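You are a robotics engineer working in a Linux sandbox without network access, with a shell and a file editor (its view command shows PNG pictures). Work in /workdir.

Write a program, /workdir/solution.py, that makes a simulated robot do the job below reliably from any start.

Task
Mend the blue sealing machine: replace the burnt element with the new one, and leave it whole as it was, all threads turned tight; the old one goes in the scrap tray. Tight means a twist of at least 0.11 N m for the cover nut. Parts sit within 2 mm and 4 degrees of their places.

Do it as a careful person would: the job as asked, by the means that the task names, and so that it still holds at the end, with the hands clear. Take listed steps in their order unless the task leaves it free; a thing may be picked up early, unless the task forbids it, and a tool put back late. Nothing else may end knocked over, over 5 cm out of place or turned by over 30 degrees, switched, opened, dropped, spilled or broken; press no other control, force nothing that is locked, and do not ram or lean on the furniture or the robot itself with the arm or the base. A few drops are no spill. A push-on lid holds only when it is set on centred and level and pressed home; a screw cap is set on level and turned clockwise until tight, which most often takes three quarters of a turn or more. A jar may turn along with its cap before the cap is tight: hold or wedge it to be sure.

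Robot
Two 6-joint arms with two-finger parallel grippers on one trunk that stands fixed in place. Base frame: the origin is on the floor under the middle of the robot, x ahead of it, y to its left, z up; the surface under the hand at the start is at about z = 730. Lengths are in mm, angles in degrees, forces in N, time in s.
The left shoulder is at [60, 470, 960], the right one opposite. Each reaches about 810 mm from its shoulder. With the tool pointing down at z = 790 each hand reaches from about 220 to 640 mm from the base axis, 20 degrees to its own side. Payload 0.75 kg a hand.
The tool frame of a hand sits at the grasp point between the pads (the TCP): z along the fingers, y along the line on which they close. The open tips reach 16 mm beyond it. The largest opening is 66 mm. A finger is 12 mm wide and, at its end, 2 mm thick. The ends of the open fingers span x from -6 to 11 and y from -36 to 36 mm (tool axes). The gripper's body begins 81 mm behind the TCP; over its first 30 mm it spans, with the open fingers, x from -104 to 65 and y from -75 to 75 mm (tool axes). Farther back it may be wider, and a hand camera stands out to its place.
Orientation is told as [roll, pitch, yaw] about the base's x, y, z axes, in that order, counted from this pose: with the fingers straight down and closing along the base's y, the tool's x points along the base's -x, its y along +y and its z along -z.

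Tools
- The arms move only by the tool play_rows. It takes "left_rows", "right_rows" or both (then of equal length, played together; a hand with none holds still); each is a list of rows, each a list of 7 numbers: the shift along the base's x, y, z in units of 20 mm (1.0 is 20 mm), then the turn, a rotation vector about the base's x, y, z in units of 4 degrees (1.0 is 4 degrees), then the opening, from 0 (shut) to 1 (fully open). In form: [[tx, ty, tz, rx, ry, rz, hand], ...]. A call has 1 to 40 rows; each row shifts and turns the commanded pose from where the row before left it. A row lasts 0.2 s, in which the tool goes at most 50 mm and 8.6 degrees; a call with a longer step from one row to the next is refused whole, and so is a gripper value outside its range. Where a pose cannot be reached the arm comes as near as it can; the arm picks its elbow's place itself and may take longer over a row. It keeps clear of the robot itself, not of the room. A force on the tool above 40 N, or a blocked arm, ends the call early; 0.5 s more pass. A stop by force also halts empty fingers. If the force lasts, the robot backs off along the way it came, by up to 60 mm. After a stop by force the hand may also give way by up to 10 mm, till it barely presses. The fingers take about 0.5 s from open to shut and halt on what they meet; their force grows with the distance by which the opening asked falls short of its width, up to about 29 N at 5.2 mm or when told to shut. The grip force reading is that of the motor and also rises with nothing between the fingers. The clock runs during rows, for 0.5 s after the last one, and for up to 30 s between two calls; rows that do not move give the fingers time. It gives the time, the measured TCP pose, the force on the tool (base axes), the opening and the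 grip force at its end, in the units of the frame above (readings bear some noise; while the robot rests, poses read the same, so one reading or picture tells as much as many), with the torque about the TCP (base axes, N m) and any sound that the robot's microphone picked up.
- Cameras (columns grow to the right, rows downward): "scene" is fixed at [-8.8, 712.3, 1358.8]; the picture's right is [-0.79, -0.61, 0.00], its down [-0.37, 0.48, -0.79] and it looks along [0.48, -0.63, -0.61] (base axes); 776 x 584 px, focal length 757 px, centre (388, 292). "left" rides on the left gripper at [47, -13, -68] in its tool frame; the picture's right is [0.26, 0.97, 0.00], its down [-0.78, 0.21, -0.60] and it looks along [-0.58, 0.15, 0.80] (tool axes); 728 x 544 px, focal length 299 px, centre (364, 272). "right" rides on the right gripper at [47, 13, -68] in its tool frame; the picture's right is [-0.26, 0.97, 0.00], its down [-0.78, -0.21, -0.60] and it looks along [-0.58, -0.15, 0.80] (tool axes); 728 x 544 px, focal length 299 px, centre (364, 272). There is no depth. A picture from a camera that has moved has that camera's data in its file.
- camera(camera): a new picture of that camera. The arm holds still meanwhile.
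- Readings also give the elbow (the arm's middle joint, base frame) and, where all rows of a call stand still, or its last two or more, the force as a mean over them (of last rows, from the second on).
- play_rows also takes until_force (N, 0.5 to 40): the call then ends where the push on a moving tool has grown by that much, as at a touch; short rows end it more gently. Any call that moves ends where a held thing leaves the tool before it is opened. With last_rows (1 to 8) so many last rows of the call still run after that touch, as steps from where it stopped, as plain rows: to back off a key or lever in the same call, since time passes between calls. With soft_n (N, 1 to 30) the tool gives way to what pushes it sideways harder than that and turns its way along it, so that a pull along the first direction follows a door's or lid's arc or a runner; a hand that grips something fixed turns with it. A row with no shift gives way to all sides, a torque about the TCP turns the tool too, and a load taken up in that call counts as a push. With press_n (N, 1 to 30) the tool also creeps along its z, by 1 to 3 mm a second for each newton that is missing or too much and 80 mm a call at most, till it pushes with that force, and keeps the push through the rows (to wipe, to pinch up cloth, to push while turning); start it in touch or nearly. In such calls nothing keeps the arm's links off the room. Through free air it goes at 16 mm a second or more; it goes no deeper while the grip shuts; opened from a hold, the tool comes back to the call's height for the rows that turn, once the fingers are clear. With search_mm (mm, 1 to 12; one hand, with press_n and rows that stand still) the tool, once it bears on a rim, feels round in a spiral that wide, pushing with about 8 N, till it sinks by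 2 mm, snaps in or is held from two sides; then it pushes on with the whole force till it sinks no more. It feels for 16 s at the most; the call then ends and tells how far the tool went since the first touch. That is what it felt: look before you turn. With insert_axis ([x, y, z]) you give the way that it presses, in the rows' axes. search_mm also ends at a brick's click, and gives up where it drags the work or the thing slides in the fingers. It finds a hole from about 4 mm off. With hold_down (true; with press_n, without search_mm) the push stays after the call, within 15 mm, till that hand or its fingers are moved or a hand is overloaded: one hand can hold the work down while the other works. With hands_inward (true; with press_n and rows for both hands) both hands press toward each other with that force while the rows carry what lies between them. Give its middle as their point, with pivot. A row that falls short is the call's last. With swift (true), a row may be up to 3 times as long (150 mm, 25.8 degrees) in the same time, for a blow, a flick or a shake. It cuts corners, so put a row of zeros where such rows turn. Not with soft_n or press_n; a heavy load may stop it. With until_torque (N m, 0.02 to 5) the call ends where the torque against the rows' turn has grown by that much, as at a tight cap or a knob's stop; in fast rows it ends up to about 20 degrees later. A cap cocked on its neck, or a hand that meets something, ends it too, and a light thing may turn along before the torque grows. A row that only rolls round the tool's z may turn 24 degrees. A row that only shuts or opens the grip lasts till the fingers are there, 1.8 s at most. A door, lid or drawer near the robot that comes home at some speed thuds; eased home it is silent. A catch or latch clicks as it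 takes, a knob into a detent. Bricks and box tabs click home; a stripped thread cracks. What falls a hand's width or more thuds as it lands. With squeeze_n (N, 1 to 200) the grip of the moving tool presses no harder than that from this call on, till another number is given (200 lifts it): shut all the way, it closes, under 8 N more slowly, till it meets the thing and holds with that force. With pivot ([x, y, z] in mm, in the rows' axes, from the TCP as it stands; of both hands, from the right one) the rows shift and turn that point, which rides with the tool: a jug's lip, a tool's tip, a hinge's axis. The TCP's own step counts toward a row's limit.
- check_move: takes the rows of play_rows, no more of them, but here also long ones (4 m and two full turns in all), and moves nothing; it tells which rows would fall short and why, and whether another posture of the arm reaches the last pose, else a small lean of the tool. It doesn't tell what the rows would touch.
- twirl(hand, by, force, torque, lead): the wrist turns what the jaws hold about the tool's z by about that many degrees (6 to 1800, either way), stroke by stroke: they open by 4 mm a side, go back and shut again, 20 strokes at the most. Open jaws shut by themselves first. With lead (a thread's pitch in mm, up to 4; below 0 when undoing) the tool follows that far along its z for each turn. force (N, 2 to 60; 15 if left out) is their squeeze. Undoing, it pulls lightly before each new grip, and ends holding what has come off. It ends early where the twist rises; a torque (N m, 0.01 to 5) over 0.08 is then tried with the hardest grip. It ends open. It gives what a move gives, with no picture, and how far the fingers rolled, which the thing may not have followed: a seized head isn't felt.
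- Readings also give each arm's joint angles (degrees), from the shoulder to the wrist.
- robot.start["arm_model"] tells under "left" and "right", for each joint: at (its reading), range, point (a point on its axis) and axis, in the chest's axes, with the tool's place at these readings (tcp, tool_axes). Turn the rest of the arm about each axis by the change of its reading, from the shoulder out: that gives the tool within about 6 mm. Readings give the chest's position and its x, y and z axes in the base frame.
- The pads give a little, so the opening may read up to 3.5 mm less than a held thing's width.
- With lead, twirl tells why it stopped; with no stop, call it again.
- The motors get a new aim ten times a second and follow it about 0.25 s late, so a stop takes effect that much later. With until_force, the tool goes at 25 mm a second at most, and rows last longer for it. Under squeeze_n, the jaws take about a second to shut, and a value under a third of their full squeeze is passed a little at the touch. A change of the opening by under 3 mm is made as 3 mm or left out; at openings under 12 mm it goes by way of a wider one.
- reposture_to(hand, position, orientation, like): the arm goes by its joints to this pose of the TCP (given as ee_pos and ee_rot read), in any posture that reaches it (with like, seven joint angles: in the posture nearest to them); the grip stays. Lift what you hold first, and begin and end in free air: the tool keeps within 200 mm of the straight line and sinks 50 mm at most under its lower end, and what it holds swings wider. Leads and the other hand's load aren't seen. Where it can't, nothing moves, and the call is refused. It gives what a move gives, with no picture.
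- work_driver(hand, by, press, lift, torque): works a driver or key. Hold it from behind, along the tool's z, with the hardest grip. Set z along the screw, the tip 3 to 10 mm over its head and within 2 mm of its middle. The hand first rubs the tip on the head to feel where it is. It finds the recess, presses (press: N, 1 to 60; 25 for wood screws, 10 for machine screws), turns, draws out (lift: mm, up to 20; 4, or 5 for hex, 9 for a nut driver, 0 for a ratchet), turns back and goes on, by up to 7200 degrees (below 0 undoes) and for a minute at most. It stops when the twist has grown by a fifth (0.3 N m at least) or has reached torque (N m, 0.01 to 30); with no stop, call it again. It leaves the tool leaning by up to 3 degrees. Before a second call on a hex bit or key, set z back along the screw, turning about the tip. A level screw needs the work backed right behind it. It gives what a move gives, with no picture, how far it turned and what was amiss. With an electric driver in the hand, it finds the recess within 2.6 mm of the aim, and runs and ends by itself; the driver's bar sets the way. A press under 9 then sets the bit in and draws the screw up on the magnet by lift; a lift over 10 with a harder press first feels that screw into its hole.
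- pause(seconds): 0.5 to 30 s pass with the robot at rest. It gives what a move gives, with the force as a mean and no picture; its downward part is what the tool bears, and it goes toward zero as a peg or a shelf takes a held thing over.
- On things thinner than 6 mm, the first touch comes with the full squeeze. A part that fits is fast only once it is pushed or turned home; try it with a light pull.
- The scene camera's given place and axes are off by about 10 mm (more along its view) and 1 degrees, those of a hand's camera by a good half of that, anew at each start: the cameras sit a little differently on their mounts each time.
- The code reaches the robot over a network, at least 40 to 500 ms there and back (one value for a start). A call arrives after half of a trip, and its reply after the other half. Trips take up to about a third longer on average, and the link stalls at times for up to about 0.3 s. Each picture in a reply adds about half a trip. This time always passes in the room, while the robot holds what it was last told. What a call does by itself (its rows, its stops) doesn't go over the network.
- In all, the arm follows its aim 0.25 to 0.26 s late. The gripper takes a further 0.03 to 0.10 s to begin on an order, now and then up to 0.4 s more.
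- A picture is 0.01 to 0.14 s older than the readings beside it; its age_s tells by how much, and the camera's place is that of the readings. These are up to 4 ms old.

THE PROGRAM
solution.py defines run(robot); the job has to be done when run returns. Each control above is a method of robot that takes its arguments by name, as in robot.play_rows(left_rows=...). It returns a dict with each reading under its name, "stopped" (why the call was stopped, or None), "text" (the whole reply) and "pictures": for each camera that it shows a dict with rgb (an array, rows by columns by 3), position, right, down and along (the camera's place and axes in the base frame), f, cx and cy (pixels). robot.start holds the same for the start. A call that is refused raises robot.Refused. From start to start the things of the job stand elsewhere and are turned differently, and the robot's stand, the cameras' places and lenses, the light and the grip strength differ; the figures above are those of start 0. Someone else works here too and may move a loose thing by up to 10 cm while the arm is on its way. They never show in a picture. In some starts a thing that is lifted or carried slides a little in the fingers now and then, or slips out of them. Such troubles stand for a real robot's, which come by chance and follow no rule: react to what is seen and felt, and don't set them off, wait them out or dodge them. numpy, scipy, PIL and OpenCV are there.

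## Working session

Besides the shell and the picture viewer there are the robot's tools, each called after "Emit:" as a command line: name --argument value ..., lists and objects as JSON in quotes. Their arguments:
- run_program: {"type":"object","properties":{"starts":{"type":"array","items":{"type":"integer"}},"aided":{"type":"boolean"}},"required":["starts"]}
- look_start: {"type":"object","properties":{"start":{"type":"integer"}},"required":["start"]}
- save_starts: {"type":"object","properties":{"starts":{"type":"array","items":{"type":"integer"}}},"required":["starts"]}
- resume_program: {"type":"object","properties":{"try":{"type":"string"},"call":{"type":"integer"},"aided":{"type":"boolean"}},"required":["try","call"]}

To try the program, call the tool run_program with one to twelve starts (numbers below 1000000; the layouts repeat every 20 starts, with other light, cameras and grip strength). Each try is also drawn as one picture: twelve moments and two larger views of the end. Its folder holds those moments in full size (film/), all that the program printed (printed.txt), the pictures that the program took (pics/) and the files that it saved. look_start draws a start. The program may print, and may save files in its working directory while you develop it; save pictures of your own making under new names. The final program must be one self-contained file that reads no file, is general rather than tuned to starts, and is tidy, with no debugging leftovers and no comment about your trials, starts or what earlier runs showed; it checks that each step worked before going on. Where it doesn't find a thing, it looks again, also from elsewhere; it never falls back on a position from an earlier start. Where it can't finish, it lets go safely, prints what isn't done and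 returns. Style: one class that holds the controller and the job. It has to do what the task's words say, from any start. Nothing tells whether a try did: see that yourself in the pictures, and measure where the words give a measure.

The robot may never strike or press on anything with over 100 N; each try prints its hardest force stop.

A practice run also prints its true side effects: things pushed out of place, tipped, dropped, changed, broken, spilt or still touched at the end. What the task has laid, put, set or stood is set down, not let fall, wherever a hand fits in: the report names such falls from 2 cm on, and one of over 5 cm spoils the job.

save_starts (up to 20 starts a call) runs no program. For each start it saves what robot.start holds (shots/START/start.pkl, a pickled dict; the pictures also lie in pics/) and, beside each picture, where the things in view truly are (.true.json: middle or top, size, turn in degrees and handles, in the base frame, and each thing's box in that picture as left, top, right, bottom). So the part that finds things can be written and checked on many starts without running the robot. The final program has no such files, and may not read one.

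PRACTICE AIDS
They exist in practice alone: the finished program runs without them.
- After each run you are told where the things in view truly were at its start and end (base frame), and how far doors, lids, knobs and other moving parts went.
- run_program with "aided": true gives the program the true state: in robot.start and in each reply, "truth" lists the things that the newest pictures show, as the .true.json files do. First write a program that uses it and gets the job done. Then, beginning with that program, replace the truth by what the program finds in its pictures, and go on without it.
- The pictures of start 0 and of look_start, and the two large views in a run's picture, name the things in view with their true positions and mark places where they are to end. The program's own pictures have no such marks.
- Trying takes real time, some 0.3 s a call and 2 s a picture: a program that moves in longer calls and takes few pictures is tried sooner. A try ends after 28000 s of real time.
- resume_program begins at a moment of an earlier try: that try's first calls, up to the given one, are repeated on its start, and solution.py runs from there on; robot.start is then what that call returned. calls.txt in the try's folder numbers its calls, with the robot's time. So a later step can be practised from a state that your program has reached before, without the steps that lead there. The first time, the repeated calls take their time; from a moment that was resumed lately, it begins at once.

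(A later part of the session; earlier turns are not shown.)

Emit:
run_program --starts '[701,702,703,704,705,707,708,710,718,719,721,724]' --aided true

```text
start 701: the program ran to its end; ended at 1370 s after 687 calls; force stops 0; side effects: none; picture: runs/080_start701/film.png
truly, at the start (base frame, mm): new element middle [265.0, 350.0, 756.0], turned -90.0 degrees; non-stick cover middle [380.0, 240.0, 803.0], turned -90.0 degrees; terminal cap middle [380.0, 328.0, 815.0], turned -90.0 degrees; terminal cap middle [380.0, 152.0, 815.0], turned -90.0 degrees; cover nut middle [352.0, 282.0, 807.0], turned -90.0 degrees; cover nut middle [408.0, 198.0, 807.0], turned -90.0 degrees; burnt element middle [380.0, 240.0, 805.0], turned -90.0 degrees; scrap tray top [260.0, 70.0, 744.0], turned -90.0 degrees; sealing machine arm middle [380.0, -13.0, 843.0], turned to 178.0 degrees (shut 0.0, open 178.0); scrap tray middle [260.0, 70.0, 751.0], turned -90.0 degrees; blue sealing machine middle [376.0, 240.0, 794.0], turned -90.0 degrees; sealer repair work board middle [305.0, 220.0, 742.0], turned -90.0 degrees; sealer repair leaflet middle [629.0, 285.0, 863.0], turned -96.0 degrees
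truly, at the end (base frame, mm): new element middle [378.0, 242.0, 805.0], turned -89.0 degrees; non-stick cover middle [379.0, 241.0, 803.0], turned -89.0 degrees; terminal cap middle [377.0, 330.0, 815.0], turned -89.0 degrees; terminal cap middle [380.0, 154.0, 815.0], turned -90.0 degrees; cover nut middle [350.0, 284.0, 807.0], turned 112.0 degrees; cover nut middle [407.0, 200.0, 807.0], turned 113.0 degrees; burnt element middle [263.0, 69.0, 746.0], turned -90.0 degrees; scrap tray top [260.0, 70.0, 744.0], turned -90.0 degrees; blue sealing machine middle [374.0, 242.0, 794.0], turned -89.0 degrees; sealer repair work board middle [305.0, 220.0, 742.0], turned -90.0 degrees; sealing machine arm middle [381.0, -10.0, 843.0], turned to 178.0 degrees (shut 0.0, open 178.0); scrap tray middle [260.0, 70.0, 751.0], turned -90.0 degrees; sealer repair leaflet middle [629.0, 285.0, 863.0], turned -96.0 degrees
truly, parts that move: sealing machine arm turns from 0 (shut) to 178 (open) degrees: 178 at the start, 178 to 178 on the way, 178 at the end; kitchen scale tare button slides from 0 (shut) to 2 (open) mm: -0 at the start, -0 to -0 on the way, -0 at the end
The sealer is mended.

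start 702: the program ran to its end; ended at 1385 s after 714 calls; force stops 0; side effects: none; picture: runs/080_start702/film.png
truly, at the start (base frame, mm): new element middle [265.0, 300.0, 756.0], turned -90.0 degrees; non-stick cover middle [380.0, 190.0, 803.0], turned -90.0 degrees; terminal cap middle [380.0, 278.0, 815.0], turned -90.0 degrees; terminal cap middle [380.0, 102.0, 815.0], turned -90.0 degrees; cover nut middle [352.0, 232.0, 807.0], turned -90.0 degrees; cover nut middle [408.0, 148.0, 807.0], turned -90.0 degrees; burnt element middle [380.0, 190.0, 805.0], turned -90.0 degrees; scrap tray top [260.0, 20.0, 744.0], turned -90.0 degrees; sealing machine arm middle [380.0, -62.0, 843.0], turned to 178.0 degrees (shut 0.0, open 178.0); scrap tray middle [260.0, 20.0, 751.0], turned -90.0 degrees; blue sealing machine middle [376.0, 190.0, 794.0], turned -90.0 degrees; sealer repair work board middle [305.0, 170.0, 742.0], turned -90.0 degrees; sealer repair leaflet middle [630.0, 110.0, 863.0], turned -87.0 degrees; kitchen scale tare button middle [464.0, 795.0, 779.0], slid to -0.0 (shut 0.0, open 2.0)
truly, at the end (base frame, mm): new element middle [379.0, 192.0, 805.0], turned -90.0 degrees; non-stick cover middle [378.0, 192.0, 803.0], turned -90.0 degrees; terminal cap middle [379.0, 280.0, 815.0], turned -90.0 degrees; terminal cap middle [379.0, 104.0, 815.0], turned -91.0 degrees; cover nut middle [351.0, 234.0, 807.0], turned 113.0 degrees; cover nut middle [407.0, 150.0, 807.0], turned 86.0 degrees; burnt element middle [260.0, 19.0, 746.0], turned -90.0 degrees; scrap tray top [261.0, 20.0, 744.0], turned -90.0 degrees; blue sealing machine middle [375.0, 192.0, 794.0], turned -90.0 degrees; sealer repair work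 board middle [305.0, 170.0, 742.0], turned -90.0 degrees; sealing machine arm middle [380.0, -61.0, 843.0], turned to 178.0 degrees (shut 0.0, open 178.0); scrap tray middle [261.0, 20.0, 751.0], turned -90.0 degrees; sealer repair leaflet middle [630.0, 110.0, 863.0], turned -87.0 degrees
truly, parts that move: sealing machine arm turns from 0 (shut) to 178 (open) degrees: 178 at the start, 178 to 178 on the way, 178 at the end; kitchen scale tare button slides from 0 (shut) to 2 (open) mm: -0 at the start, -0 to -0 on the way, -0 at the end
The sealer is mended.

start 703: the program ran to its end; ended at 1579 s after 789 calls; force stops 0; side effects: none; picture: runs/080_start703/film.png
truly, at the start (base frame, mm): new element middle [265.0, 300.0, 756.0], turned -90.0 degrees; non-stick cover middle [380.0, 190.0, 803.0], turned -90.0 degrees; terminal cap middle [380.0, 278.0, 815.0], turned -90.0 degrees; terminal cap middle [380.0, 102.0, 815.0], turned -90.0 degrees; cover nut middle [352.0, 232.0, 807.0], turned -90.0 degrees; cover nut middle [408.0, 148.0, 807.0], turned -90.0 degrees; burnt element middle [380.0, 190.0, 805.0], turned -90.0 degrees; scrap tray top [260.0, 20.0, 744.0], turned -90.0 degrees; sealing machine arm middle [380.0, -63.0, 843.0], turned to 178.0 degrees (shut 0.0, open 178.0); scrap tray middle [260.0, 20.0, 751.0], turned -90.0 degrees; blue sealing machine middle [376.0, 190.0, 794.0], turned -90.0 degrees; sealer repair work board middle [305.0, 170.0, 742.0], turned -90.0 degrees; sealer repair leaflet middle [643.0, 234.0, 863.0], turned -84.0 degrees
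truly, at the end (base frame, mm): new element middle [379.0, 192.0, 805.0], turned -90.0 degrees; non-stick cover middle [380.0, 192.0, 803.0], turned -90.0 degrees; terminal cap middle [379.0, 279.0, 815.0], turned -90.0 degrees; terminal cap middle [379.0, 103.0, 815.0], turned -90.0 degrees; cover nut middle [351.0, 233.0, 807.0], turned 134.0 degrees; cover nut middle [407.0, 149.0, 807.0], turned 29.0 degrees; burnt element middle [262.0, 19.0, 746.0], turned -90.0 degrees; blue sealing machine middle [375.0, 191.0, 794.0], turned -90.0 degrees; sealer repair work board middle [305.0, 170.0, 742.0], turned -90.0 degrees; sealing machine arm middle [379.0, -61.0, 843.0], turned to 178.0 degrees (shut 0.0, open 178.0); scrap tray middle [260.0, 20.0, 751.0], turned -90.0 degrees; sealer repair leaflet middle [643.0, 234.0, 863.0], turned -84.0 degrees
truly, parts that move: sealing machine arm turns from 0 (shut) to 178 (open) degrees: 178 at the start, 178 to 178 on the way, 178 at the end; kitchen scale tare button slides from 0 (shut) to 2 (open) mm: -0 at the start, -0 to -0 on the way, -0 at the end
mishap t=513 call 252 park nut 2 the nut 2 does not come free
The sealer is mended.

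start 704: the program ran to its end; ended at 1522 s after 718 calls; force stops 0; side effects: none; picture: runs/080_start704/film.png
truly, at the start (base frame, mm): new element middle [265.0, 250.0, 756.0], turned -90.0 degrees; non-stick cover middle [380.0, 140.0, 803.0], turned -90.0 degrees; terminal cap middle [380.0, 228.0, 815.0], turned -90.0 degrees; terminal cap middle [380.0, 52.0, 815.0], turned -90.0 degrees; cover nut middle [352.0, 182.0, 807.0], turned -90.0 degrees; cover nut middle [408.0, 98.0, 807.0], turned -90.0 degrees; burnt element middle [380.0, 140.0, 805.0], turned -90.0 degrees; scrap tray top [260.0, -30.0, 744.0], turned -90.0 degrees; sealing machine arm middle [380.0, -113.0, 843.0], turned to 178.0 degrees (shut 0.0, open 178.0); scrap tray middle [260.0, -30.0, 751.0], turned -90.0 degrees; blue sealing machine middle [376.0, 140.0, 794.0], turned -90.0 degrees; sealer repair work board middle [305.0, 120.0, 742.0], turned -90.0 degrees; sealer repair leaflet middle [615.0, 116.0, 863.0], turned -92.0 degrees
truly, at the end (base frame, mm): new element middle [379.0, 142.0, 805.0], turned -90.0 degrees; non-stick cover middle [379.0, 142.0, 803.0], turned -90.0 degrees; terminal cap middle [379.0, 230.0, 815.0], turned -89.0 degrees; terminal cap middle [380.0, 54.0, 815.0], turned -119.0 degrees; cover nut middle [351.0, 183.0, 807.0], turned 118.0 degrees; cover nut middle [408.0, 100.0, 807.0], turned 76.0 degrees; blue sealing machine middle [375.0, 142.0, 794.0], turned -90.0 degrees; sealer repair work board middle [305.0, 120.0, 742.0], turned -90.0 degrees; sealing machine arm middle [380.0, -111.0, 843.0], turned to 178.0 degrees (shut 0.0, open 178.0); sealer repair leaflet middle [615.0, 116.0, 863.0], turned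 -92.0 degrees
truly, parts that move: sealing machine arm turns from 0 (shut) to 178 (open) degrees: 178 at the start, 178 to 178 on the way, 178 at the end; kitchen scale tare button slides from 0 (shut) to 2 (open) mm: -0 at the start, -0 to -0 on the way, -0 at the end
The sealer is mended.

start 705: the program ran to its end; ended at 1553 s after 715 calls; force stops 0; side effects: none; picture: runs/080_start705/film.png
truly, at the start (base frame, mm): new element middle [265.0, 300.0, 756.0], turned -90.0 degrees; non-stick cover middle [380.0, 190.0, 803.0], turned -90.0 degrees; terminal cap middle [380.0, 278.0, 815.0], turned -90.0 degrees; terminal cap middle [380.0, 102.0, 815.0], turned -90.0 degrees; cover nut middle [352.0, 232.0, 807.0], turned -90.0 degrees; cover nut middle [408.0, 148.0, 807.0], turned -90.0 degrees; burnt element middle [380.0, 190.0, 805.0], turned -90.0 degrees; scrap tray top [260.0, 20.0, 744.0], turned -90.0 degrees; sealing machine arm middle [380.0, -63.0, 843.0], turned to 178.0 degrees (shut 0.0, open 178.0); scrap tray middle [260.0, 20.0, 751.0], turned -90.0 degrees; blue sealing machine middle [376.0, 190.0, 794.0], turned -90.0 degrees; sealer repair work board middle [305.0, 170.0, 742.0], turned -90.0 degrees; sealer repair leaflet middle [636.0, 186.0, 863.0], turned -82.0 degrees; kitchen scale tare button middle [464.0, 795.0, 779.0], slid to -0.0 (shut 0.0, open 2.0)
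truly, at the end (base frame, mm): new element middle [380.0, 191.0, 805.0], turned -89.0 degrees; non-stick cover middle [380.0, 190.0, 803.0], turned -89.0 degrees; terminal cap middle [378.0, 279.0, 815.0], turned -90.0 degrees; terminal cap middle [380.0, 103.0, 815.0], turned -1.0 degrees; cover nut middle [351.0, 233.0, 807.0], turned 135.0 degrees; cover nut middle [408.0, 149.0, 807.0], turned 74.0 degrees; burnt element middle [261.0, 19.0, 746.0], turned -90.0 degrees; blue sealing machine middle [375.0, 191.0, 794.0], turned -89.0 degrees; sealer repair work board middle [305.0, 170.0, 742.0], turned -90.0 degrees; sealing machine arm middle [381.0, -62.0, 843.0], turned to 178.0 degrees (shut 0.0, open 178.0); scrap tray middle [260.0, 20.0, 751.0], turned -90.0 degrees; sealer repair leaflet middle [636.0, 186.0, 863.0], turned -82.0 degrees
truly, parts that move: sealing machine arm turns from 0 (shut) to 178 (open) degrees: 178 at the start, 178 to 178 on the way, 178 at the end; kitchen scale tare button slides from 0 (shut) to 2 (open) mm: -0 at the start, -0 to -0 on the way, -0 at the end
mishap t=892 call 410 fit cap 2 the cap 2 is not where it was
The sealer is mended.

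start 707: the program ran to its end; ended at 1345 s after 724 calls; force stops 0; side effects: none; picture: runs/080_start707/film.png
truly, at the start (base frame, mm): new element middle [315.0, -50.0, 756.0], turned -90.0 degrees; non-stick cover middle [430.0, -160.0, 803.0], turned -90.0 degrees; terminal cap middle [430.0, -72.0, 815.0], turned -90.0 degrees; terminal cap middle [430.0, -248.0, 815.0], turned -90.0 degrees; cover nut middle [402.0, -118.0, 807.0], turned -90.0 degrees; cover nut middle [458.0, -202.0, 807.0], turned -90.0 degrees; burnt element middle [430.0, -160.0, 805.0], turned -90.0 degrees; scrap tray top [310.0, -330.0, 744.0], turned -90.0 degrees; sealing machine arm middle [430.0, -413.0, 843.0], turned to 178.0 degrees (shut 0.0, open 178.0); scrap tray middle [310.0, -330.0, 751.0], turned -90.0 degrees; blue sealing machine middle [425.0, -160.0, 794.0], turned -90.0 degrees; sealer repair work board middle [355.0, -180.0, 742.0], turned -90.0 degrees; sealer repair leaflet middle [673.0, -128.0, 863.0], turned -95.0 degrees
truly, at the end (base frame, mm): new element middle [425.0, -163.0, 805.0], turned -88.0 degrees; non-stick cover middle [426.0, -161.0, 803.0], turned -88.0 degrees; terminal cap middle [422.0, -74.0, 815.0], turned -88.0 degrees; terminal cap middle [429.0, -250.0, 815.0], turned -88.0 degrees; cover nut middle [396.0, -121.0, 807.0], turned 106.0 degrees; cover nut middle [455.0, -203.0, 807.0], turned 143.0 degrees; burnt element middle [311.0, -328.0, 746.0], turned -90.0 degrees; scrap tray top [309.0, -330.0, 744.0], turned -90.0 degrees; blue sealing machine middle [421.0, -162.0, 794.0], turned -88.0 degrees; sealer repair work board middle [355.0, -180.0, 742.0], turned -90.0 degrees; sealing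 machine arm middle [434.0, -414.0, 843.0], turned to 178.0 degrees (shut 0.0, open 178.0); scrap tray middle [309.0, -330.0, 751.0], turned -90.0 degrees; sealer repair leaflet middle [673.0, -128.0, 863.0], turned -95.0 degrees; marker pen middle [510.0, 630.0, 769.0], turned -172.0 degrees; kitchen scale middle [600.0, 500.0, 769.0], turned -90.0 degrees
truly, parts that move: sealing machine arm turns from 0 (shut) to 178 (open) degrees: 178 at the start, 178 to 178 on the way, 178 at the end; kitchen scale tare button slides from 0 (shut) to 2 (open) mm: -0 at the start, -0 to -0 on the way, -0 at the end
The sealer is mended.

start 708: the program ran to its end; ended at 1502 s after 695 calls; force stops 0; side effects: none; picture: runs/080_start708/film.png
truly, at the start (base frame, mm): new element middle [315.0, -50.0, 756.0], turned -90.0 degrees; non-stick cover middle [430.0, -160.0, 803.0], turned -90.0 degrees; terminal cap middle [430.0, -72.0, 815.0], turned -90.0 degrees; terminal cap middle [430.0, -248.0, 815.0], turned -90.0 degrees; cover nut middle [402.0, -118.0, 807.0], turned -90.0 degrees; cover nut middle [458.0, -202.0, 807.0], turned -90.0 degrees; burnt element middle [430.0, -160.0, 805.0], turned -90.0 degrees; scrap tray top [310.0, -330.0, 744.0], turned -90.0 degrees; sealing machine arm middle [430.0, -413.0, 843.0], turned to 178.0 degrees (shut 0.0, open 178.0); blue sealing machine middle [425.0, -160.0, 794.0], turned -90.0 degrees; sealer repair work board middle [355.0, -180.0, 742.0], turned -90.0 degrees; scrap tray middle [310.0, -330.0, 751.0], turned -90.0 degrees; sealer repair leaflet middle [691.0, -181.0, 863.0], turned -99.0 degrees
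truly, at the end (base frame, mm): new element middle [428.0, -161.0, 805.0], turned -89.0 degrees; non-stick cover middle [428.0, -161.0, 803.0], turned -88.0 degrees; terminal cap middle [426.0, -73.0, 815.0], turned -88.0 degrees; terminal cap middle [429.0, -249.0, 815.0], turned -65.0 degrees; cover nut middle [399.0, -119.0, 807.0], turned 114.0 degrees; cover nut middle [456.0, -202.0, 807.0], turned 106.0 degrees; burnt element middle [310.0, -329.0, 746.0], turned -90.0 degrees; scrap tray top [310.0, -330.0, 744.0], turned -90.0 degrees; blue sealing machine middle [423.0, -161.0, 794.0], turned -89.0 degrees; sealer repair work board middle [355.0, -180.0, 742.0], turned -90.0 degrees; sealing machine arm middle [432.0, -413.0, 843.0], turned to 178.0 degrees (shut 0.0, open 178.0); scrap tray middle [310.0, -330.0, 751.0], turned -90.0 degrees; kitchen scale tare button middle [514.0, 445.0, 779.0], slid to -0.0 (shut 0.0, open 2.0); sealer repair leaflet middle [691.0, -181.0, 863.0], turned -99.0 degrees; marker pen middle [510.0, 630.0, 769.0], turned -172.0 degrees; kitchen scale middle [600.0, 500.0, 769.0], turned -90.0 degrees
truly, parts that move: sealing machine arm turns from 0 (shut) to 178 (open) degrees: 178 at the start, 178 to 178 on the way, 178 at the end; kitchen scale tare button slides from 0 (shut) to 2 (open) mm: -0 at the start, -0 to -0 on the way, -0 at the end
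mishap t=938 call 432 fit cover a move was stopped in row 7 (right hand): the held thing left the tool; the commanded pose
The sealer is mended.

start 710: the program ran to its end; ended at 1348 s after 718 calls; force stops 0; side effects: none; picture: runs/080_start710/film.png
truly, at the start (base frame, mm): new element middle [315.0, -50.0, 756.0], turned -90.0 degrees; non-stick cover middle [430.0, -160.0, 803.0], turned -90.0 degrees; terminal cap middle [430.0, -72.0, 815.0], turned -90.0 degrees; terminal cap middle [430.0, -248.0, 815.0], turned -90.0 degrees; cover nut middle [402.0, -118.0, 807.0], turned -90.0 degrees; cover nut middle [458.0, -202.0, 807.0], turned -90.0 degrees; burnt element middle [430.0, -160.0, 805.0], turned -90.0 degrees; scrap tray top [310.0, -330.0, 744.0], turned -90.0 degrees; sealing machine arm middle [430.0, -413.0, 843.0], turned to 178.0 degrees (shut 0.0, open 178.0); blue sealing machine middle [425.0, -160.0, 794.0], turned -90.0 degrees; scrap tray middle [310.0, -330.0, 751.0], turned -90.0 degrees; sealer repair work board middle [355.0, -180.0, 742.0], turned -90.0 degrees; sealer repair leaflet middle [695.0, -189.0, 863.0], turned -98.0 degrees
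truly, at the end (base frame, mm): new element middle [429.0, -161.0, 805.0], turned -89.0 degrees; non-stick cover middle [428.0, -161.0, 803.0], turned -89.0 degrees; terminal cap middle [428.0, -73.0, 815.0], turned -117.0 degrees; terminal cap middle [430.0, -249.0, 815.0], turned -90.0 degrees; cover nut middle [401.0, -119.0, 807.0], turned 119.0 degrees; cover nut middle [457.0, -202.0, 807.0], turned 104.0 degrees; burnt element middle [313.0, -330.0, 746.0], turned -90.0 degrees; scrap tray top [309.0, -330.0, 744.0], turned -90.0 degrees; blue sealing machine middle [425.0, -161.0, 794.0], turned -90.0 degrees; sealer repair work board middle [355.0, -180.0, 742.0], turned -90.0 degrees; sealing machine arm middle [431.0, -413.0, 843.0], turned to 178.0 degrees (shut 0.0, open 178.0); scrap tray middle [309.0, -330.0, 751.0], turned -90.0 degrees; kitchen scale tare button middle [514.0, 445.0, 779.0], slid to -0.0 (shut 0.0, open 2.0); sealer repair leaflet middle [695.0, -189.0, 863.0], turned -98.0 degrees; marker pen middle [510.0, 630.0, 769.0], turned -172.0 degrees; kitchen scale middle [600.0, 500.0, 769.0], turned -90.0 degrees
truly, parts that move: sealing machine arm turns from 0 (shut) to 178 (open) degrees: 178 at the start, 178 to 178 on the way, 178 at the end; kitchen scale tare button slides from 0 (shut) to 2 (open) mm: -0 at the start, -0 to -0 on the way, -0 at the end
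The sealer is mended.

start 718: the program ran to its end; ended at 1523 s after 704 calls; force stops 0; side effects: none; picture: runs/080_start718/film.png
truly, at the start (base frame, mm): new element middle [315.0, -50.0, 756.0], turned -90.0 degrees; non-stick cover middle [430.0, -160.0, 803.0], turned -90.0 degrees; terminal cap middle [430.0, -72.0, 815.0], turned -90.0 degrees; terminal cap middle [430.0, -248.0, 815.0], turned -90.0 degrees; cover nut middle [402.0, -118.0, 807.0], turned -90.0 degrees; cover nut middle [458.0, -202.0, 807.0], turned -90.0 degrees; burnt element middle [430.0, -160.0, 805.0], turned -90.0 degrees; scrap tray top [310.0, -330.0, 744.0], turned -90.0 degrees; sealing machine arm middle [430.0, -413.0, 843.0], turned to 178.0 degrees (shut 0.0, open 178.0); blue sealing machine middle [425.0, -160.0, 794.0], turned -90.0 degrees; sealer repair work board middle [355.0, -180.0, 742.0], turned -90.0 degrees; scrap tray middle [310.0, -330.0, 751.0], turned -90.0 degrees; sealer repair leaflet middle [675.0, -180.0, 863.0], turned -83.0 degrees
truly, at the end (base frame, mm): new element middle [427.0, -161.0, 805.0], turned -89.0 degrees; non-stick cover middle [427.0, -162.0, 803.0], turned -89.0 degrees; terminal cap middle [426.0, -73.0, 815.0], turned -76.0 degrees; terminal cap middle [429.0, -249.0, 815.0], turned -90.0 degrees; cover nut middle [399.0, -120.0, 807.0], turned 110.0 degrees; cover nut middle [456.0, -202.0, 807.0], turned 118.0 degrees; burnt element middle [310.0, -330.0, 746.0], turned -90.0 degrees; scrap tray top [310.0, -330.0, 744.0], turned -90.0 degrees; blue sealing machine middle [423.0, -161.0, 794.0], turned -89.0 degrees; sealer repair work board middle [355.0, -180.0, 742.0], turned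 -90.0 degrees; sealing machine arm middle [433.0, -413.0, 843.0], turned to 178.0 degrees (shut 0.0, open 178.0); scrap tray middle [310.0, -330.0, 751.0], turned -90.0 degrees; sealer repair leaflet middle [675.0, -180.0, 863.0], turned -83.0 degrees; marker pen middle [510.0, 630.0, 769.0], turned -172.0 degrees; kitchen scale middle [600.0, 500.0, 769.0], turned -90.0 degrees
truly, parts that move: sealing machine arm turns from 0 (shut) to 178 (open) degrees: 178 at the start, 178 to 178 on the way, 178 at the end; kitchen scale tare button slides from 0 (shut) to 2 (open) mm: -0 at the start, -0 to -0 on the way, -0 at the end
The sealer is mended.

start 719: the program ran to its end; ended at 1833 s after 769 calls; force stops 0; side effects: none; picture: runs/080_start719/film.png
truly, at the start (base frame, mm): new element middle [315.0, -50.0, 756.0], turned -90.0 degrees; non-stick cover middle [430.0, -160.0, 803.0], turned -90.0 degrees; terminal cap middle [430.0, -72.0, 815.0], turned -90.0 degrees; terminal cap middle [430.0, -248.0, 815.0], turned -90.0 degrees; cover nut middle [402.0, -118.0, 807.0], turned -90.0 degrees; cover nut middle [458.0, -202.0, 807.0], turned -90.0 degrees; burnt element middle [430.0, -160.0, 805.0], turned -90.0 degrees; scrap tray top [310.0, -330.0, 744.0], turned -90.0 degrees; sealing machine arm middle [430.0, -413.0, 843.0], turned to 178.0 degrees (shut 0.0, open 178.0); scrap tray middle [310.0, -330.0, 751.0], turned -90.0 degrees; blue sealing machine middle [425.0, -160.0, 794.0], turned -90.0 degrees; sealer repair work board middle [355.0, -180.0, 742.0], turned -90.0 degrees; sealer repair leaflet middle [680.0, -131.0, 863.0], turned -95.0 degrees
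truly, at the end (base frame, mm): new element middle [427.0, -162.0, 805.0], turned -88.0 degrees; non-stick cover middle [426.0, -162.0, 803.0], turned -89.0 degrees; terminal cap middle [425.0, -73.0, 815.0], turned -88.0 degrees; terminal cap middle [429.0, -249.0, 815.0], turned -109.0 degrees; cover nut middle [398.0, -120.0, 807.0], turned 103.0 degrees; cover nut middle [456.0, -202.0, 807.0], turned 91.0 degrees; burnt element middle [311.0, -330.0, 746.0], turned -90.0 degrees; scrap tray top [310.0, -330.0, 744.0], turned -90.0 degrees; blue sealing machine middle [422.0, -161.0, 794.0], turned -89.0 degrees; sealer repair work board middle [355.0, -180.0, 742.0], turned -90.0 degrees; sealing machine arm middle [433.0, -414.0, 843.0], turned to 178.0 degrees (shut 0.0, open 178.0); scrap tray middle [310.0, -330.0, 751.0], turned -90.0 degrees; sealer repair leaflet middle [680.0, -131.0, 863.0], turned -95.0 degrees; kitchen scale tare button middle [514.0, 445.0, 779.0], slid to -0.0 (shut 0.0, open 2.0); marker pen middle [510.0, 630.0, 769.0], turned -172.0 degrees; kitchen scale middle [600.0, 500.0, 769.0], turned -90.0 degrees
truly, parts that move: sealing machine arm turns from 0 (shut) to 178 (open) degrees: 178 at the start, 178 to 178 on the way, 178 at the end; kitchen scale tare button slides from 0 (shut) to 2 (open) mm: -0 at the start, -0 to -0 on the way, -0 at the end
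mishap t=610 call 258 park cover a move was stopped in row 5 (right hand): the held thing left the tool; the commanded pose
mishap t=850 call 361 fit new element a move was stopped in row 6 (right hand): the held thing left the tool; the commanded pose
The sealer is mended.

start 721: the program ran to its end; ended at 1383 s after 682 calls; force stops 0; side effects: none; picture: runs/080_start721/film.png
truly, at the start (base frame, mm): new element middle [265.0, 350.0, 756.0], turned -90.0 degrees; non-stick cover middle [380.0, 240.0, 803.0], turned -90.0 degrees; terminal cap middle [380.0, 328.0, 815.0], turned -90.0 degrees; terminal cap middle [380.0, 152.0, 815.0], turned -90.0 degrees; cover nut middle [352.0, 282.0, 807.0], turned -90.0 degrees; cover nut middle [408.0, 198.0, 807.0], turned -90.0 degrees; burnt element middle [380.0, 240.0, 805.0], turned -90.0 degrees; scrap tray top [260.0, 70.0, 744.0], turned -90.0 degrees; sealing machine arm middle [380.0, -12.0, 843.0], turned to 178.0 degrees (shut 0.0, open 178.0); scrap tray middle [260.0, 70.0, 751.0], turned -90.0 degrees; blue sealing machine middle [376.0, 240.0, 794.0], turned -90.0 degrees; sealer repair work board middle [305.0, 220.0, 742.0], turned -90.0 degrees; sealer repair leaflet middle [628.0, 285.0, 863.0], turned -96.0 degrees
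truly, at the end (base frame, mm): new element middle [379.0, 241.0, 805.0], turned -90.0 degrees; non-stick cover middle [379.0, 241.0, 803.0], turned -90.0 degrees; terminal cap middle [379.0, 329.0, 815.0], turned -90.0 degrees; terminal cap middle [379.0, 153.0, 815.0], turned -81.0 degrees; cover nut middle [351.0, 283.0, 807.0], turned 111.0 degrees; cover nut middle [407.0, 199.0, 807.0], turned 49.0 degrees; burnt element middle [261.0, 69.0, 746.0], turned -90.0 degrees; scrap tray top [260.0, 70.0, 744.0], turned -90.0 degrees; blue sealing machine middle [374.0, 241.0, 794.0], turned -90.0 degrees; sealer repair work board middle [305.0, 220.0, 742.0], turned -90.0 degrees; sealing machine arm middle [380.0, -11.0, 843.0], turned to 178.0 degrees (shut 0.0, open 178.0); scrap tray middle [260.0, 70.0, 751.0], turned -90.0 degrees; sealer repair leaflet middle [628.0, 285.0, 863.0], turned -96.0 degrees
truly, parts that move: sealing machine arm turns from 0 (shut) to 178 (open) degrees: 178 at the start, 178 to 178 on the way, 178 at the end; kitchen scale tare button slides from 0 (shut) to 2 (open) mm: -0 at the start, -0 to -0 on the way, -0 at the end
The sealer is mended.

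start 724: the program ran to its end; ended at 686 s after 375 calls; force stops 3, the hardest at 40 N; side effects: none; picture: runs/080_start724/film.png
truly, at the start (base frame, mm): new element middle [265.0, 250.0, 756.0], turned -90.0 degrees; non-stick cover middle [380.0, 140.0, 803.0], turned -90.0 degrees; terminal cap middle [380.0, 228.0, 815.0], turned -90.0 degrees; terminal cap middle [380.0, 52.0, 815.0], turned -90.0 degrees; cover nut middle [352.0, 182.0, 807.0], turned -90.0 degrees; cover nut middle [408.0, 98.0, 807.0], turned -90.0 degrees; burnt element middle [380.0, 140.0, 805.0], turned -90.0 degrees; scrap tray top [260.0, -30.0, 744.0], turned -90.0 degrees; sealing machine arm middle [380.0, -113.0, 843.0], turned to 178.0 degrees (shut 0.0, open 178.0); blue sealing machine middle [376.0, 140.0, 794.0], turned -90.0 degrees; scrap tray middle [260.0, -30.0, 751.0], turned -90.0 degrees; sealer repair work board middle [305.0, 120.0, 742.0], turned -90.0 degrees; sealer repair leaflet middle [615.0, 116.0, 863.0], turned -92.0 degrees
truly, at the end (base frame, mm): new element middle [265.0, 250.0, 756.0], turned -90.0 degrees; non-stick cover middle [368.0, 378.0, 746.0], turned -90.0 degrees; terminal cap middle [307.0, 131.0, 748.0], turned -90.0 degrees; terminal cap middle [358.0, 66.0, 815.0], turned -72.0 degrees; cover nut middle [306.0, 179.0, 748.0], turned 151.0 degrees; cover nut middle [306.0, 227.0, 748.0], turned 151.0 degrees; burnt element middle [360.0, 154.0, 805.0], turned -91.0 degrees; scrap tray top [260.0, -30.0, 744.0], turned -90.0 degrees; blue sealing machine middle [355.0, 154.0, 794.0], turned -91.0 degrees; sealer repair work board middle [305.0, 120.0, 742.0], turned -90.0 degrees; sealing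 machine arm middle [355.0, -99.0, 843.0], turned to 178.0 degrees (shut 0.0, open 178.0); scrap tray middle [260.0, -30.0, 751.0], turned -90.0 degrees; sealer repair leaflet middle [615.0, 116.0, 863.0], turned -92.0 degrees
truly, parts that move: sealing machine arm turns from 0 (shut) to 178 (open) degrees: 178 at the start, 178 to 178 on the way, 178 at the end; kitchen scale tare button slides from 0 (shut) to 2 (open) mm: -0 at the start, -0 to -0 on the way, -0 at the end
mishap t=597 call 321 park cap 2 a move was stopped in row 4 (left hand): the force on the tool passed its limit at 40 N (t
mishap t=603 call 324 recover a move was stopped in row 4 (left hand): the force on the tool passed its limit at 40 N (t
mishap t=607 call 327 recover a move was stopped in row 4 (left hand): the force on the tool passed its limit at 40 N (t
mishap t=632 call 342 park cap 2 something is in the way
mishap t=650 call 353 park cap 2 something is in the way
mishap t=682 call 373 park cap 2 the cap 2 does not come free
Stopped because the cap 2 does not come free. Not done: park cap 2; scrap old element; fit new element; fit cap 1; fit cap 2; fit cover; tighten nut 1; tighten nut 2; inspect sealer
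```

```bash
cd /workdir; awk '/checkpoint park_cap1/{f=1} f' runs/080_start724/log.txt | sed -E 's/ lag=.*q=/ q=/' | cut -c1-250 | head -70
```

```text
== checkpoint park_cap1 301 563.4
      . [302] t=566.1 p=[-72.75 -10.29 145.37] yaw=0.1 tilt=[ 0.53 -0.39] F=[-0.6, 0.3, -5.6] M=[-0.06, -0.06, -0.02] w=27.1 g=0.1 q=[54 19 99  0 63 56]
      . [303] t=569.0 p=[-155.35   39.8   223.49] yaw=0.5 tilt=[ 0.17 -0.94] F=[5.5, -6.4, 0.2] M=[-0.04, 0.0, -0.09] w=66.0 g=0.0 q=[ 59  -2 111   0  71  62]
look 67 [304] board:0.90/95[ 0.02 -0.03 -0.05] sealer:0.90/95[ 0.66 -1.29  0.33]
      . [305] t=574.1 p=[  7.96   1.85 145.01] yaw=0.0 tilt=[-0.1   0.35] F=[-7.9, 7.0, -0.3] M=[-0.08, -0.05, 0.12] w=66.0 g=0.0 q=[45 27 85  0 69 48]
look 68 [306] board:0.94/325[-0.38  0.1   0.14] sealer:0.94/325[-0.29  0.81 -0.05]
      . [307] t=580.4 p=[  2.29 -90.01 110.13] yaw=-89.9 tilt=[-0.02  0.28] F=[0.2, -1.2, 3.4] M=[0.03, 0.09, 0.1] w=26.9 g=0.0 q=[ 52  43  65   0  74 -35]
look 69 [308] board:0.98/159[-0.36  0.26 -0.04] sealer:0.98/159[-0.12  0.46 -0.1 ]
      . [309] t=582.0 p=[  0.76 -87.31  99.93] yaw=-90.1 tilt=[-0.11  0.22] F=[3.4, -3.4, 1.7] M=[0.11, 0.12, 0.12] w=26.9 g=0.0 q=[ 52  43  67   0  72 -35]
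look 70 [310] board:0.96/157[-0.4   0.29  0.09] sealer:0.96/157[-0.44 -0.19  0.05]
      . [311] t=583.5 p=[ -2.62 -86.05  79.01] yaw=-90.2 tilt=[-0.68  0.46] F=[1.1, -0.9, 2.9] M=[0.15, -0.04, -0.06] w=26.9 g=0.0 q=[ 52  44  68   0  70 -35]
      . [312] t=584.7 p=[ -2.23 -85.35  79.1 ] yaw=-89.7 tilt=[-0.51  0.86] F=[-1.1, 1.3, -2.8] M=[-0.15, -0.01, -0.09] w=26.9 g=0.0 q=[ 52  44  68   0  70 -35]
      . [313] t=585.9 p=[ -0.73 -88.34  82.47] yaw=-90.1 tilt=[-0.05 -0.12] F=[3.5, -6.0, -4.0] M=[0.07, 0.09, 0.02] w=26.9 g=0.2 q=[ 52  44  68   0  69 -35]
look 71 [314] board:0.93/153[-0.52  0.1  -0.02] sealer:0.93/153[ 0.08 -0.03 -0.08]
      . [315] t=587.7 p=[ -0.33 -88.29  82.79] yaw=-89.9 tilt=[-0.16  0.08] F=[1.2, -1.2, -1.5] M=[0.05, -0.06, 0.05] w=15.0 g=23.9 q=[ 52  44  68   0  69 -35]
      . [316] t=588.9 p=[ -0.33 -88.29  82.79] yaw=-89.9 tilt=[-0.16  0.08] F=[-1.4, 1.3, -5.8] M=[-0.11, -0.12, -0.01] w=15.0 g=23.4 q=[ 52  44  68   0  69 -35]
      . [317] t=590.1 p=[  0.97 -88.68  83.  ] yaw=-90.0 tilt=[ 0.14 -0.  ] F=[6.5, -6.8, -6.9] M=[0.12, 0.15, 0.0] w=15.0 g=24.5 q=[ 52  44  68   0  69 -35]
      . [318] t=591.4 p=[  0.97 -88.69  83.2 ] yaw=-90.0 tilt=[ 0.14 -0.  ] F=[1.6, -2.7, -9.8] M=[-0.06, 0.08, 0.06] w=15.0 g=24.2 q=[ 52  44  68   0  69 -35]
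      . [319] t=592.6 p=[  1.36 -88.29  83.7 ] yaw=-90.2 tilt=[0.43 0.21] F=[2.5, -2.3, -12.6] M=[-0.12, 0.13, -0.05] w=15.0 g=24.1 q=[ 52  44  68  -1  69 -35]
      . [320] t=595.6 p=[ -1.35 -86.58  87.86] yaw=-89.9 tilt=[-0.7   0.86] F=[6.2, -6.7, -24.0] M=[-0.22, -0.11, -0.04] w=15.0 g=24.0 q=[ 52  44  67   0  71 -35]
   [321] stopped in row 4 (left hand): the force on the tool passed its limit at 40 N (the readings are from after the stop); the commanded pose is now the measured one
      . [321] t=597.1 p=[ -6.15 -83.55  95.22] yaw=-90.1 tilt=[-2.51  3.27] F=[-0.2, -2.8, -8.0] M=[0.16, -0.08, -0.1] w=15.2 g=24.1 q=[ 53  44  65   0  76 -35]
== MISHAP park ('cap 2',) RuntimeError('a move was stopped in row 4 (left hand): the force on the tool passed its limit at 40 N (the readings are from after the stop); the commanded pose is now the measured one') move <- travel <- put <- park <- wrap
   truth new(265,250,756;-90;0) cover(368,378,746;-90;0) cap(308,130,748;-91;0) cap(373,57,827;-88;4) nut(306,178,748;150;0) nut(306,227,748;151;0) old(376,144,812;-92;3) sealer(372,144,801;-92;3) tray(260,-30,751;-90;0)
== checkpoint mishap1 321 597.1
      . [322] t=598.4 p=[ -8.06 -83.76  93.5 ] yaw=-90.1 tilt=[-2.71  3.47] F=[-1.3, -2.1, -8.5] M=[0.07, -0.07, -0.08] w=15.2 g=24.2 q=[ 53  44  65   0  76 -35]
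      . [323] t=601.1 p=[ -9.44 -75.29 109.86] yaw=-89.8 tilt=[-4.74  6.45] F=[8.6, -10.0, -26.0] M=[-0.56, -0.33, -0.12] w=15.2 g=23.8 q=[ 52  44  62   0  83 -35]
   [324] stopped in row 4 (left hand): the force on the tool passed its limit at 40 N (the readings are from after the stop); the commanded pose is now the measured one
      . [324] t=602.6 p=[-12.51 -71.74 118.85] yaw=-89.2 tilt=[-6.24  8.22] F=[-2.0, -1.6, -9.7] M=[0.14, -0.06, 0.12] w=15.3 g=24.1 q=[ 52  45  59   0  87 -35]
== MISHAP recover () RuntimeError('a move was stopped in row 4 (left hand): the force on the tool passed its limit at 40 N (the readings are from after the stop); the commanded pose is now the measured one') move <- travel <- put <- recover <- wrappe
   truth new(265,250,756;-90;0) cover(368,378,746;-90;0) cap(308,130,748;-91;0) cap(366,68,847;-82;9) nut(306,178,748;150;0) nut(306,227,748;151;0) old(372,153,823;-94;9) sealer(367,151,813;-94;9) tray(260,-30,751;-90;0)
== checkpoint mishap2 324 602.6
      . [325] t=603.8 p=[-12.91 -72.04 118.15] yaw=-89.3 tilt=[-6.23  8.24] F=[-2.6, -0.1, -8.0] M=[0.14, -0.08, 0.13] w=15.2 g=24.3 q=[ 52  45  60   0  87 -35]
      . [326] t=605.6 p=[-12.27 -66.37 129.77] yaw=-89.3 tilt=[-7.13  9.99] F=[-2.0, 4.1, -18.0] M=[-0.18, -0.25, -0.05] w=15.1 g=24.3 q=[ 52  45  57  -1  91 -35]
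   [327] stopped in row 4 (left hand): the force on the tool passed its limit at 40 N (the readings are from after the stop); the commanded pose is now the measured one
      . [327] t=607.1 p=[-16.34 -60.48 126.  ] yaw=-86.4 tilt=[-8.69 10.8 ] F=[-5.2, 6.7, -2.5] M=[-0.12, -0.05, 0.12] w=0.0 g=18.5 q=[ 52  45  59   0  91 -33]
== MISHAP recover () RuntimeError('a move was stopped in row 4 (left hand): the force on the tool passed its limit at 40 N (the readings are from after the stop); the commanded pose is now the measured one') move <- travel <- put <- recover <- wrappe
   truth new(265,250,756;-90;0) cover(368,378,746;-90;0) cap(308,131,748;-91;0) cap(357,68,815;-77;0) nut(306,178,748;150;0) nut(306,227,748;151;0) old(366,155,805;-96;0) sealer(362,156,794;-96;0) tray(260,-30,751;-90;0)
== checkpoint mishap3 327 607.1
      . [328] t=608.4 p=[-16.24 -60.68 126.6 ] yaw=-86.4 tilt=[-8.69 10.8 ] F=[-4.8, 6.4, -1.5] M=[-0.08, -0.04, 0.1] w=0.0 g=18.8 q=[ 52  45  58   0  92 -33]
      . [329] t=610.2 p=[-15.84 -60.98 126.51] yaw=-86.4 tilt=[-8.58 10.71] F=[1.1, -0.9, -0.7] M=[0.03, 0.07, 0.02] w=8.0 g=0.0 q=[ 52  45  58   0  91 -33]
      . [330] t=611.8 p=[-15.2  -62.34 144.04] yaw=-86.6 tilt=[-8.63 10.64] F=[0.2, -0.6, -4.8] M=[-0.07, -0.12, 0.08] w=8.0 g=0.0 q=[ 52  44  56   0  94 -33]
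      . [331] t=617.9 p=[ -7.81 -58.67 181.49] yaw=-0.7 tilt=[ 0.58 -0.39] F=[8.3, -9.7, 0.3] M=[0.05, 0.1, -0.12] w=66.0 g=0.0 q=[51 31 71  0 78 53]
spot 72 [333] cap 2 in board of 2 0.84 [-20.86 -72.41  59.72] yaw -0.0 tilt 0.0
look 73 [333] board:0.20/226[-0.47 -0.04  0.01] sealer:0.10/198[-3.21 -2.79 -0.22] cap 2:0.84/28[-0.07 -0.15 -0.  ]
      . [334] t=621.2 p=[-12.02 -72.04 174.73] yaw=0.0 tilt=[-0.45  0.39] F=[-6.5, 9.3, -1.3] M=[-0.02, -0.08, -0.09] w=66.0 g=0.2 q=[52 34 68  0 80 55]
look 74 [335] board:0.23/205[-0.49 -0.04  0.06] sealer:0.13/177[-2.12  2.29 -0.21] cap 2:0.85/28[0.3  1.24 0.  ]
      . [336] t=626.1 p=[-33.13 -71.84 101.62] yaw=0.2 tilt=[21.48  0.13] F=[1.0, -0.5, 3.1] M=[0.13, 0.11, -0.05] w=26.9 g=0.1 q=[ 62  30  92 -26  50  80]
look 75 [337] board:0.27/177[ 3.38 -0.2   0.31] sealer:0.15/131[6.44 3.84 0.25] cap 2:0.61/46[-0.44 -1.41  0.19]
      . [338] t=627.7 p=[-34.38 -72.27  89.94] yaw=-0.5 tilt=[20.87  0.52] F=[-8.6, 13.0, 5.4] M=[-0.3, -0.06, -0.17] w=25.9 g=0.0 q=[ 62  31  92 -25  50  78]
      . [339] t=629.0 p=[-33.67 -72.46  90.05] yaw=-0.2 tilt=[20.87  0.43] F=[-7.3, 9.0, -0.6] M=[-0.08, -0.08, -0.27] w=25.6 g=0.1 q=[ 62  31  92 -25  50  79]
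      . [340] t=630.2 p=[-31.28 -72.76  91.18] yaw=0.2 tilt=[21.35  0.27] F=[-6.9, 8.4, 0.6] M=[-0.01, 0.09, -0.22] w=25.4 g=0.1 q=[ 61  31  92 -25  50  79]
look 76 [341] board:0.23/167[ 2.59 -0.07  0.16] sealer:0.14/120[4.37 6.41 1.01] cap 2:0.46/47[4.39 0.3  0.12]
      . [342] t=631.8 p=[-19.78 -73.24  85.14] yaw=0.0 tilt=[22.07 -0.31] F=[-16.8, 20.5, 15.1] M=[-0.44, 0.1, -0.18] w=25.2 g=0.0 q=[ 60  32  91 -26  48  80]
== MISHAP park ('cap 2',) RuntimeError('something is in the way') move <- settle <- approach <- pick <- park <- wrapped
   truth new(265,250,756;-90;0) cover(368,378,746;-90;0) cap(308,130,748;-91;0) cap(366,66,818;-77;7) nut(306,178,748;150;0) nut(306,227,748;151;0) old(374,154,808;-95;6) sealer(367,155,798;-95;7) tray(260,-30,751;-90;0)
== checkpoint mishap4 342 631.8
      . [343] t=633.1 p=[-19.78 -73.24  85.24] yaw=0.0 tilt=[22.07 -0.31] F=[-3.5, 1.8, 7.6] M=[0.15, 0.13, -0.09] w=25.2 g=0.0 q=[ 60  32  91 -26  48  80]
      . [344] t=635.9 p=[-17.45 -75.29 140.58] yaw=-0.1 tilt=[22.21 -0.77] F=[-1.2, -0.4, -4.7] M=[-0.08, -0.08, 0.07] w=26.9 g=0.1 q=[ 60  27  88 -24  55  75]
      . [345] t=639.8 p=[ -3.78 -71.07 182.38] yaw=0.3 tilt=[ 0.33 -0.05] F=[-8.2, 9.3, -2.4] M=[0.0, -0.07, 0.09] w=66.0 g=0.0 q=[51 34 66  0 81 54]
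look 77 [346] board:0.20/229[-0.04 -0.08 -0.05] sealer:0.10/201[-5.37  0.73 -0.3 ] cap 2:0.92/28[-4.54 -0.07  0.04]
      . [347] t=644.8 p=[-31.33 -72.32 103.82] yaw=0.5 tilt=[21.59 -0.23] F=[1.8, -0.3, 3.2] M=[0.13, 0.11, -0.02] w=26.9 g=0.2 q=[ 62  30  92 -26  50  80]
look 78 [348] board:0.30/168[ 3.86 -0.4   0.28] sealer:0.13/122[4.   4.06 0.43] cap 2:0.77/46[-0.39 -1.35  0.28]
      . [349] t=646.3 p=[-32.17 -73.7   92.97] yaw=0.0 tilt=[21.51  0.39] F=[-8.8, 14.8, 6.0] M=[-0.4, -0.06, -0.19] w=25.6 g=0.1 q=[ 62  31  92 -25  50  79]
      . [350] t=647.6 p=[-32.06 -73.9   92.87] yaw=0.0 tilt=[21.32  0.38] F=[-9.7, 14.3, 6.8] M=[-0.17, -0.02, -0.18] w=25.4 g=0.1 q=[ 62  31  92 -25  50  79]
      . [351] t=648.8 p=[-31.55 -75.49  92.59] yaw=-0.2 tilt=[21.44 -0.22] F=[-6.9, 7.2, 10.5] M=[-0.1, 0.05, -0.32] w=25.0 g=0.0 q=[ 62  31  92 -25  49  79]
look 79 [352] board:0.22/167[ 2.76 -0.26  0.15] sealer:0.13/119[4.97 3.33 0.72] cap 2:0.47/47[ 1.03 -0.93  0.18]
      . [353] t=650.4 p=[-27.59 -76.34  81.27] yaw=-0.5 tilt=[21.5  -0.35] F=[-11.8, 12.6, 13.7] M=[0.06, 0.14, -0.28] w=25.1 g=0.2 q=[ 61  33  92 -26  48  80]
== MISHAP park ('cap 2',) RuntimeError('something is in the way') move <- settle <- approach <- pick <- park <- wrapped
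   truth new(265,250,756;-90;0) cover(368,378,746;-90;0) cap(308,130,748;-91;0) cap(357,64,815;-72;0) nut(306,178,748;150;0) nut(306,227,748;151;0) old(359,151,805;-91;0) sealer(354,152,794;-91;0) tray(260,-30,751;-90;0)
```

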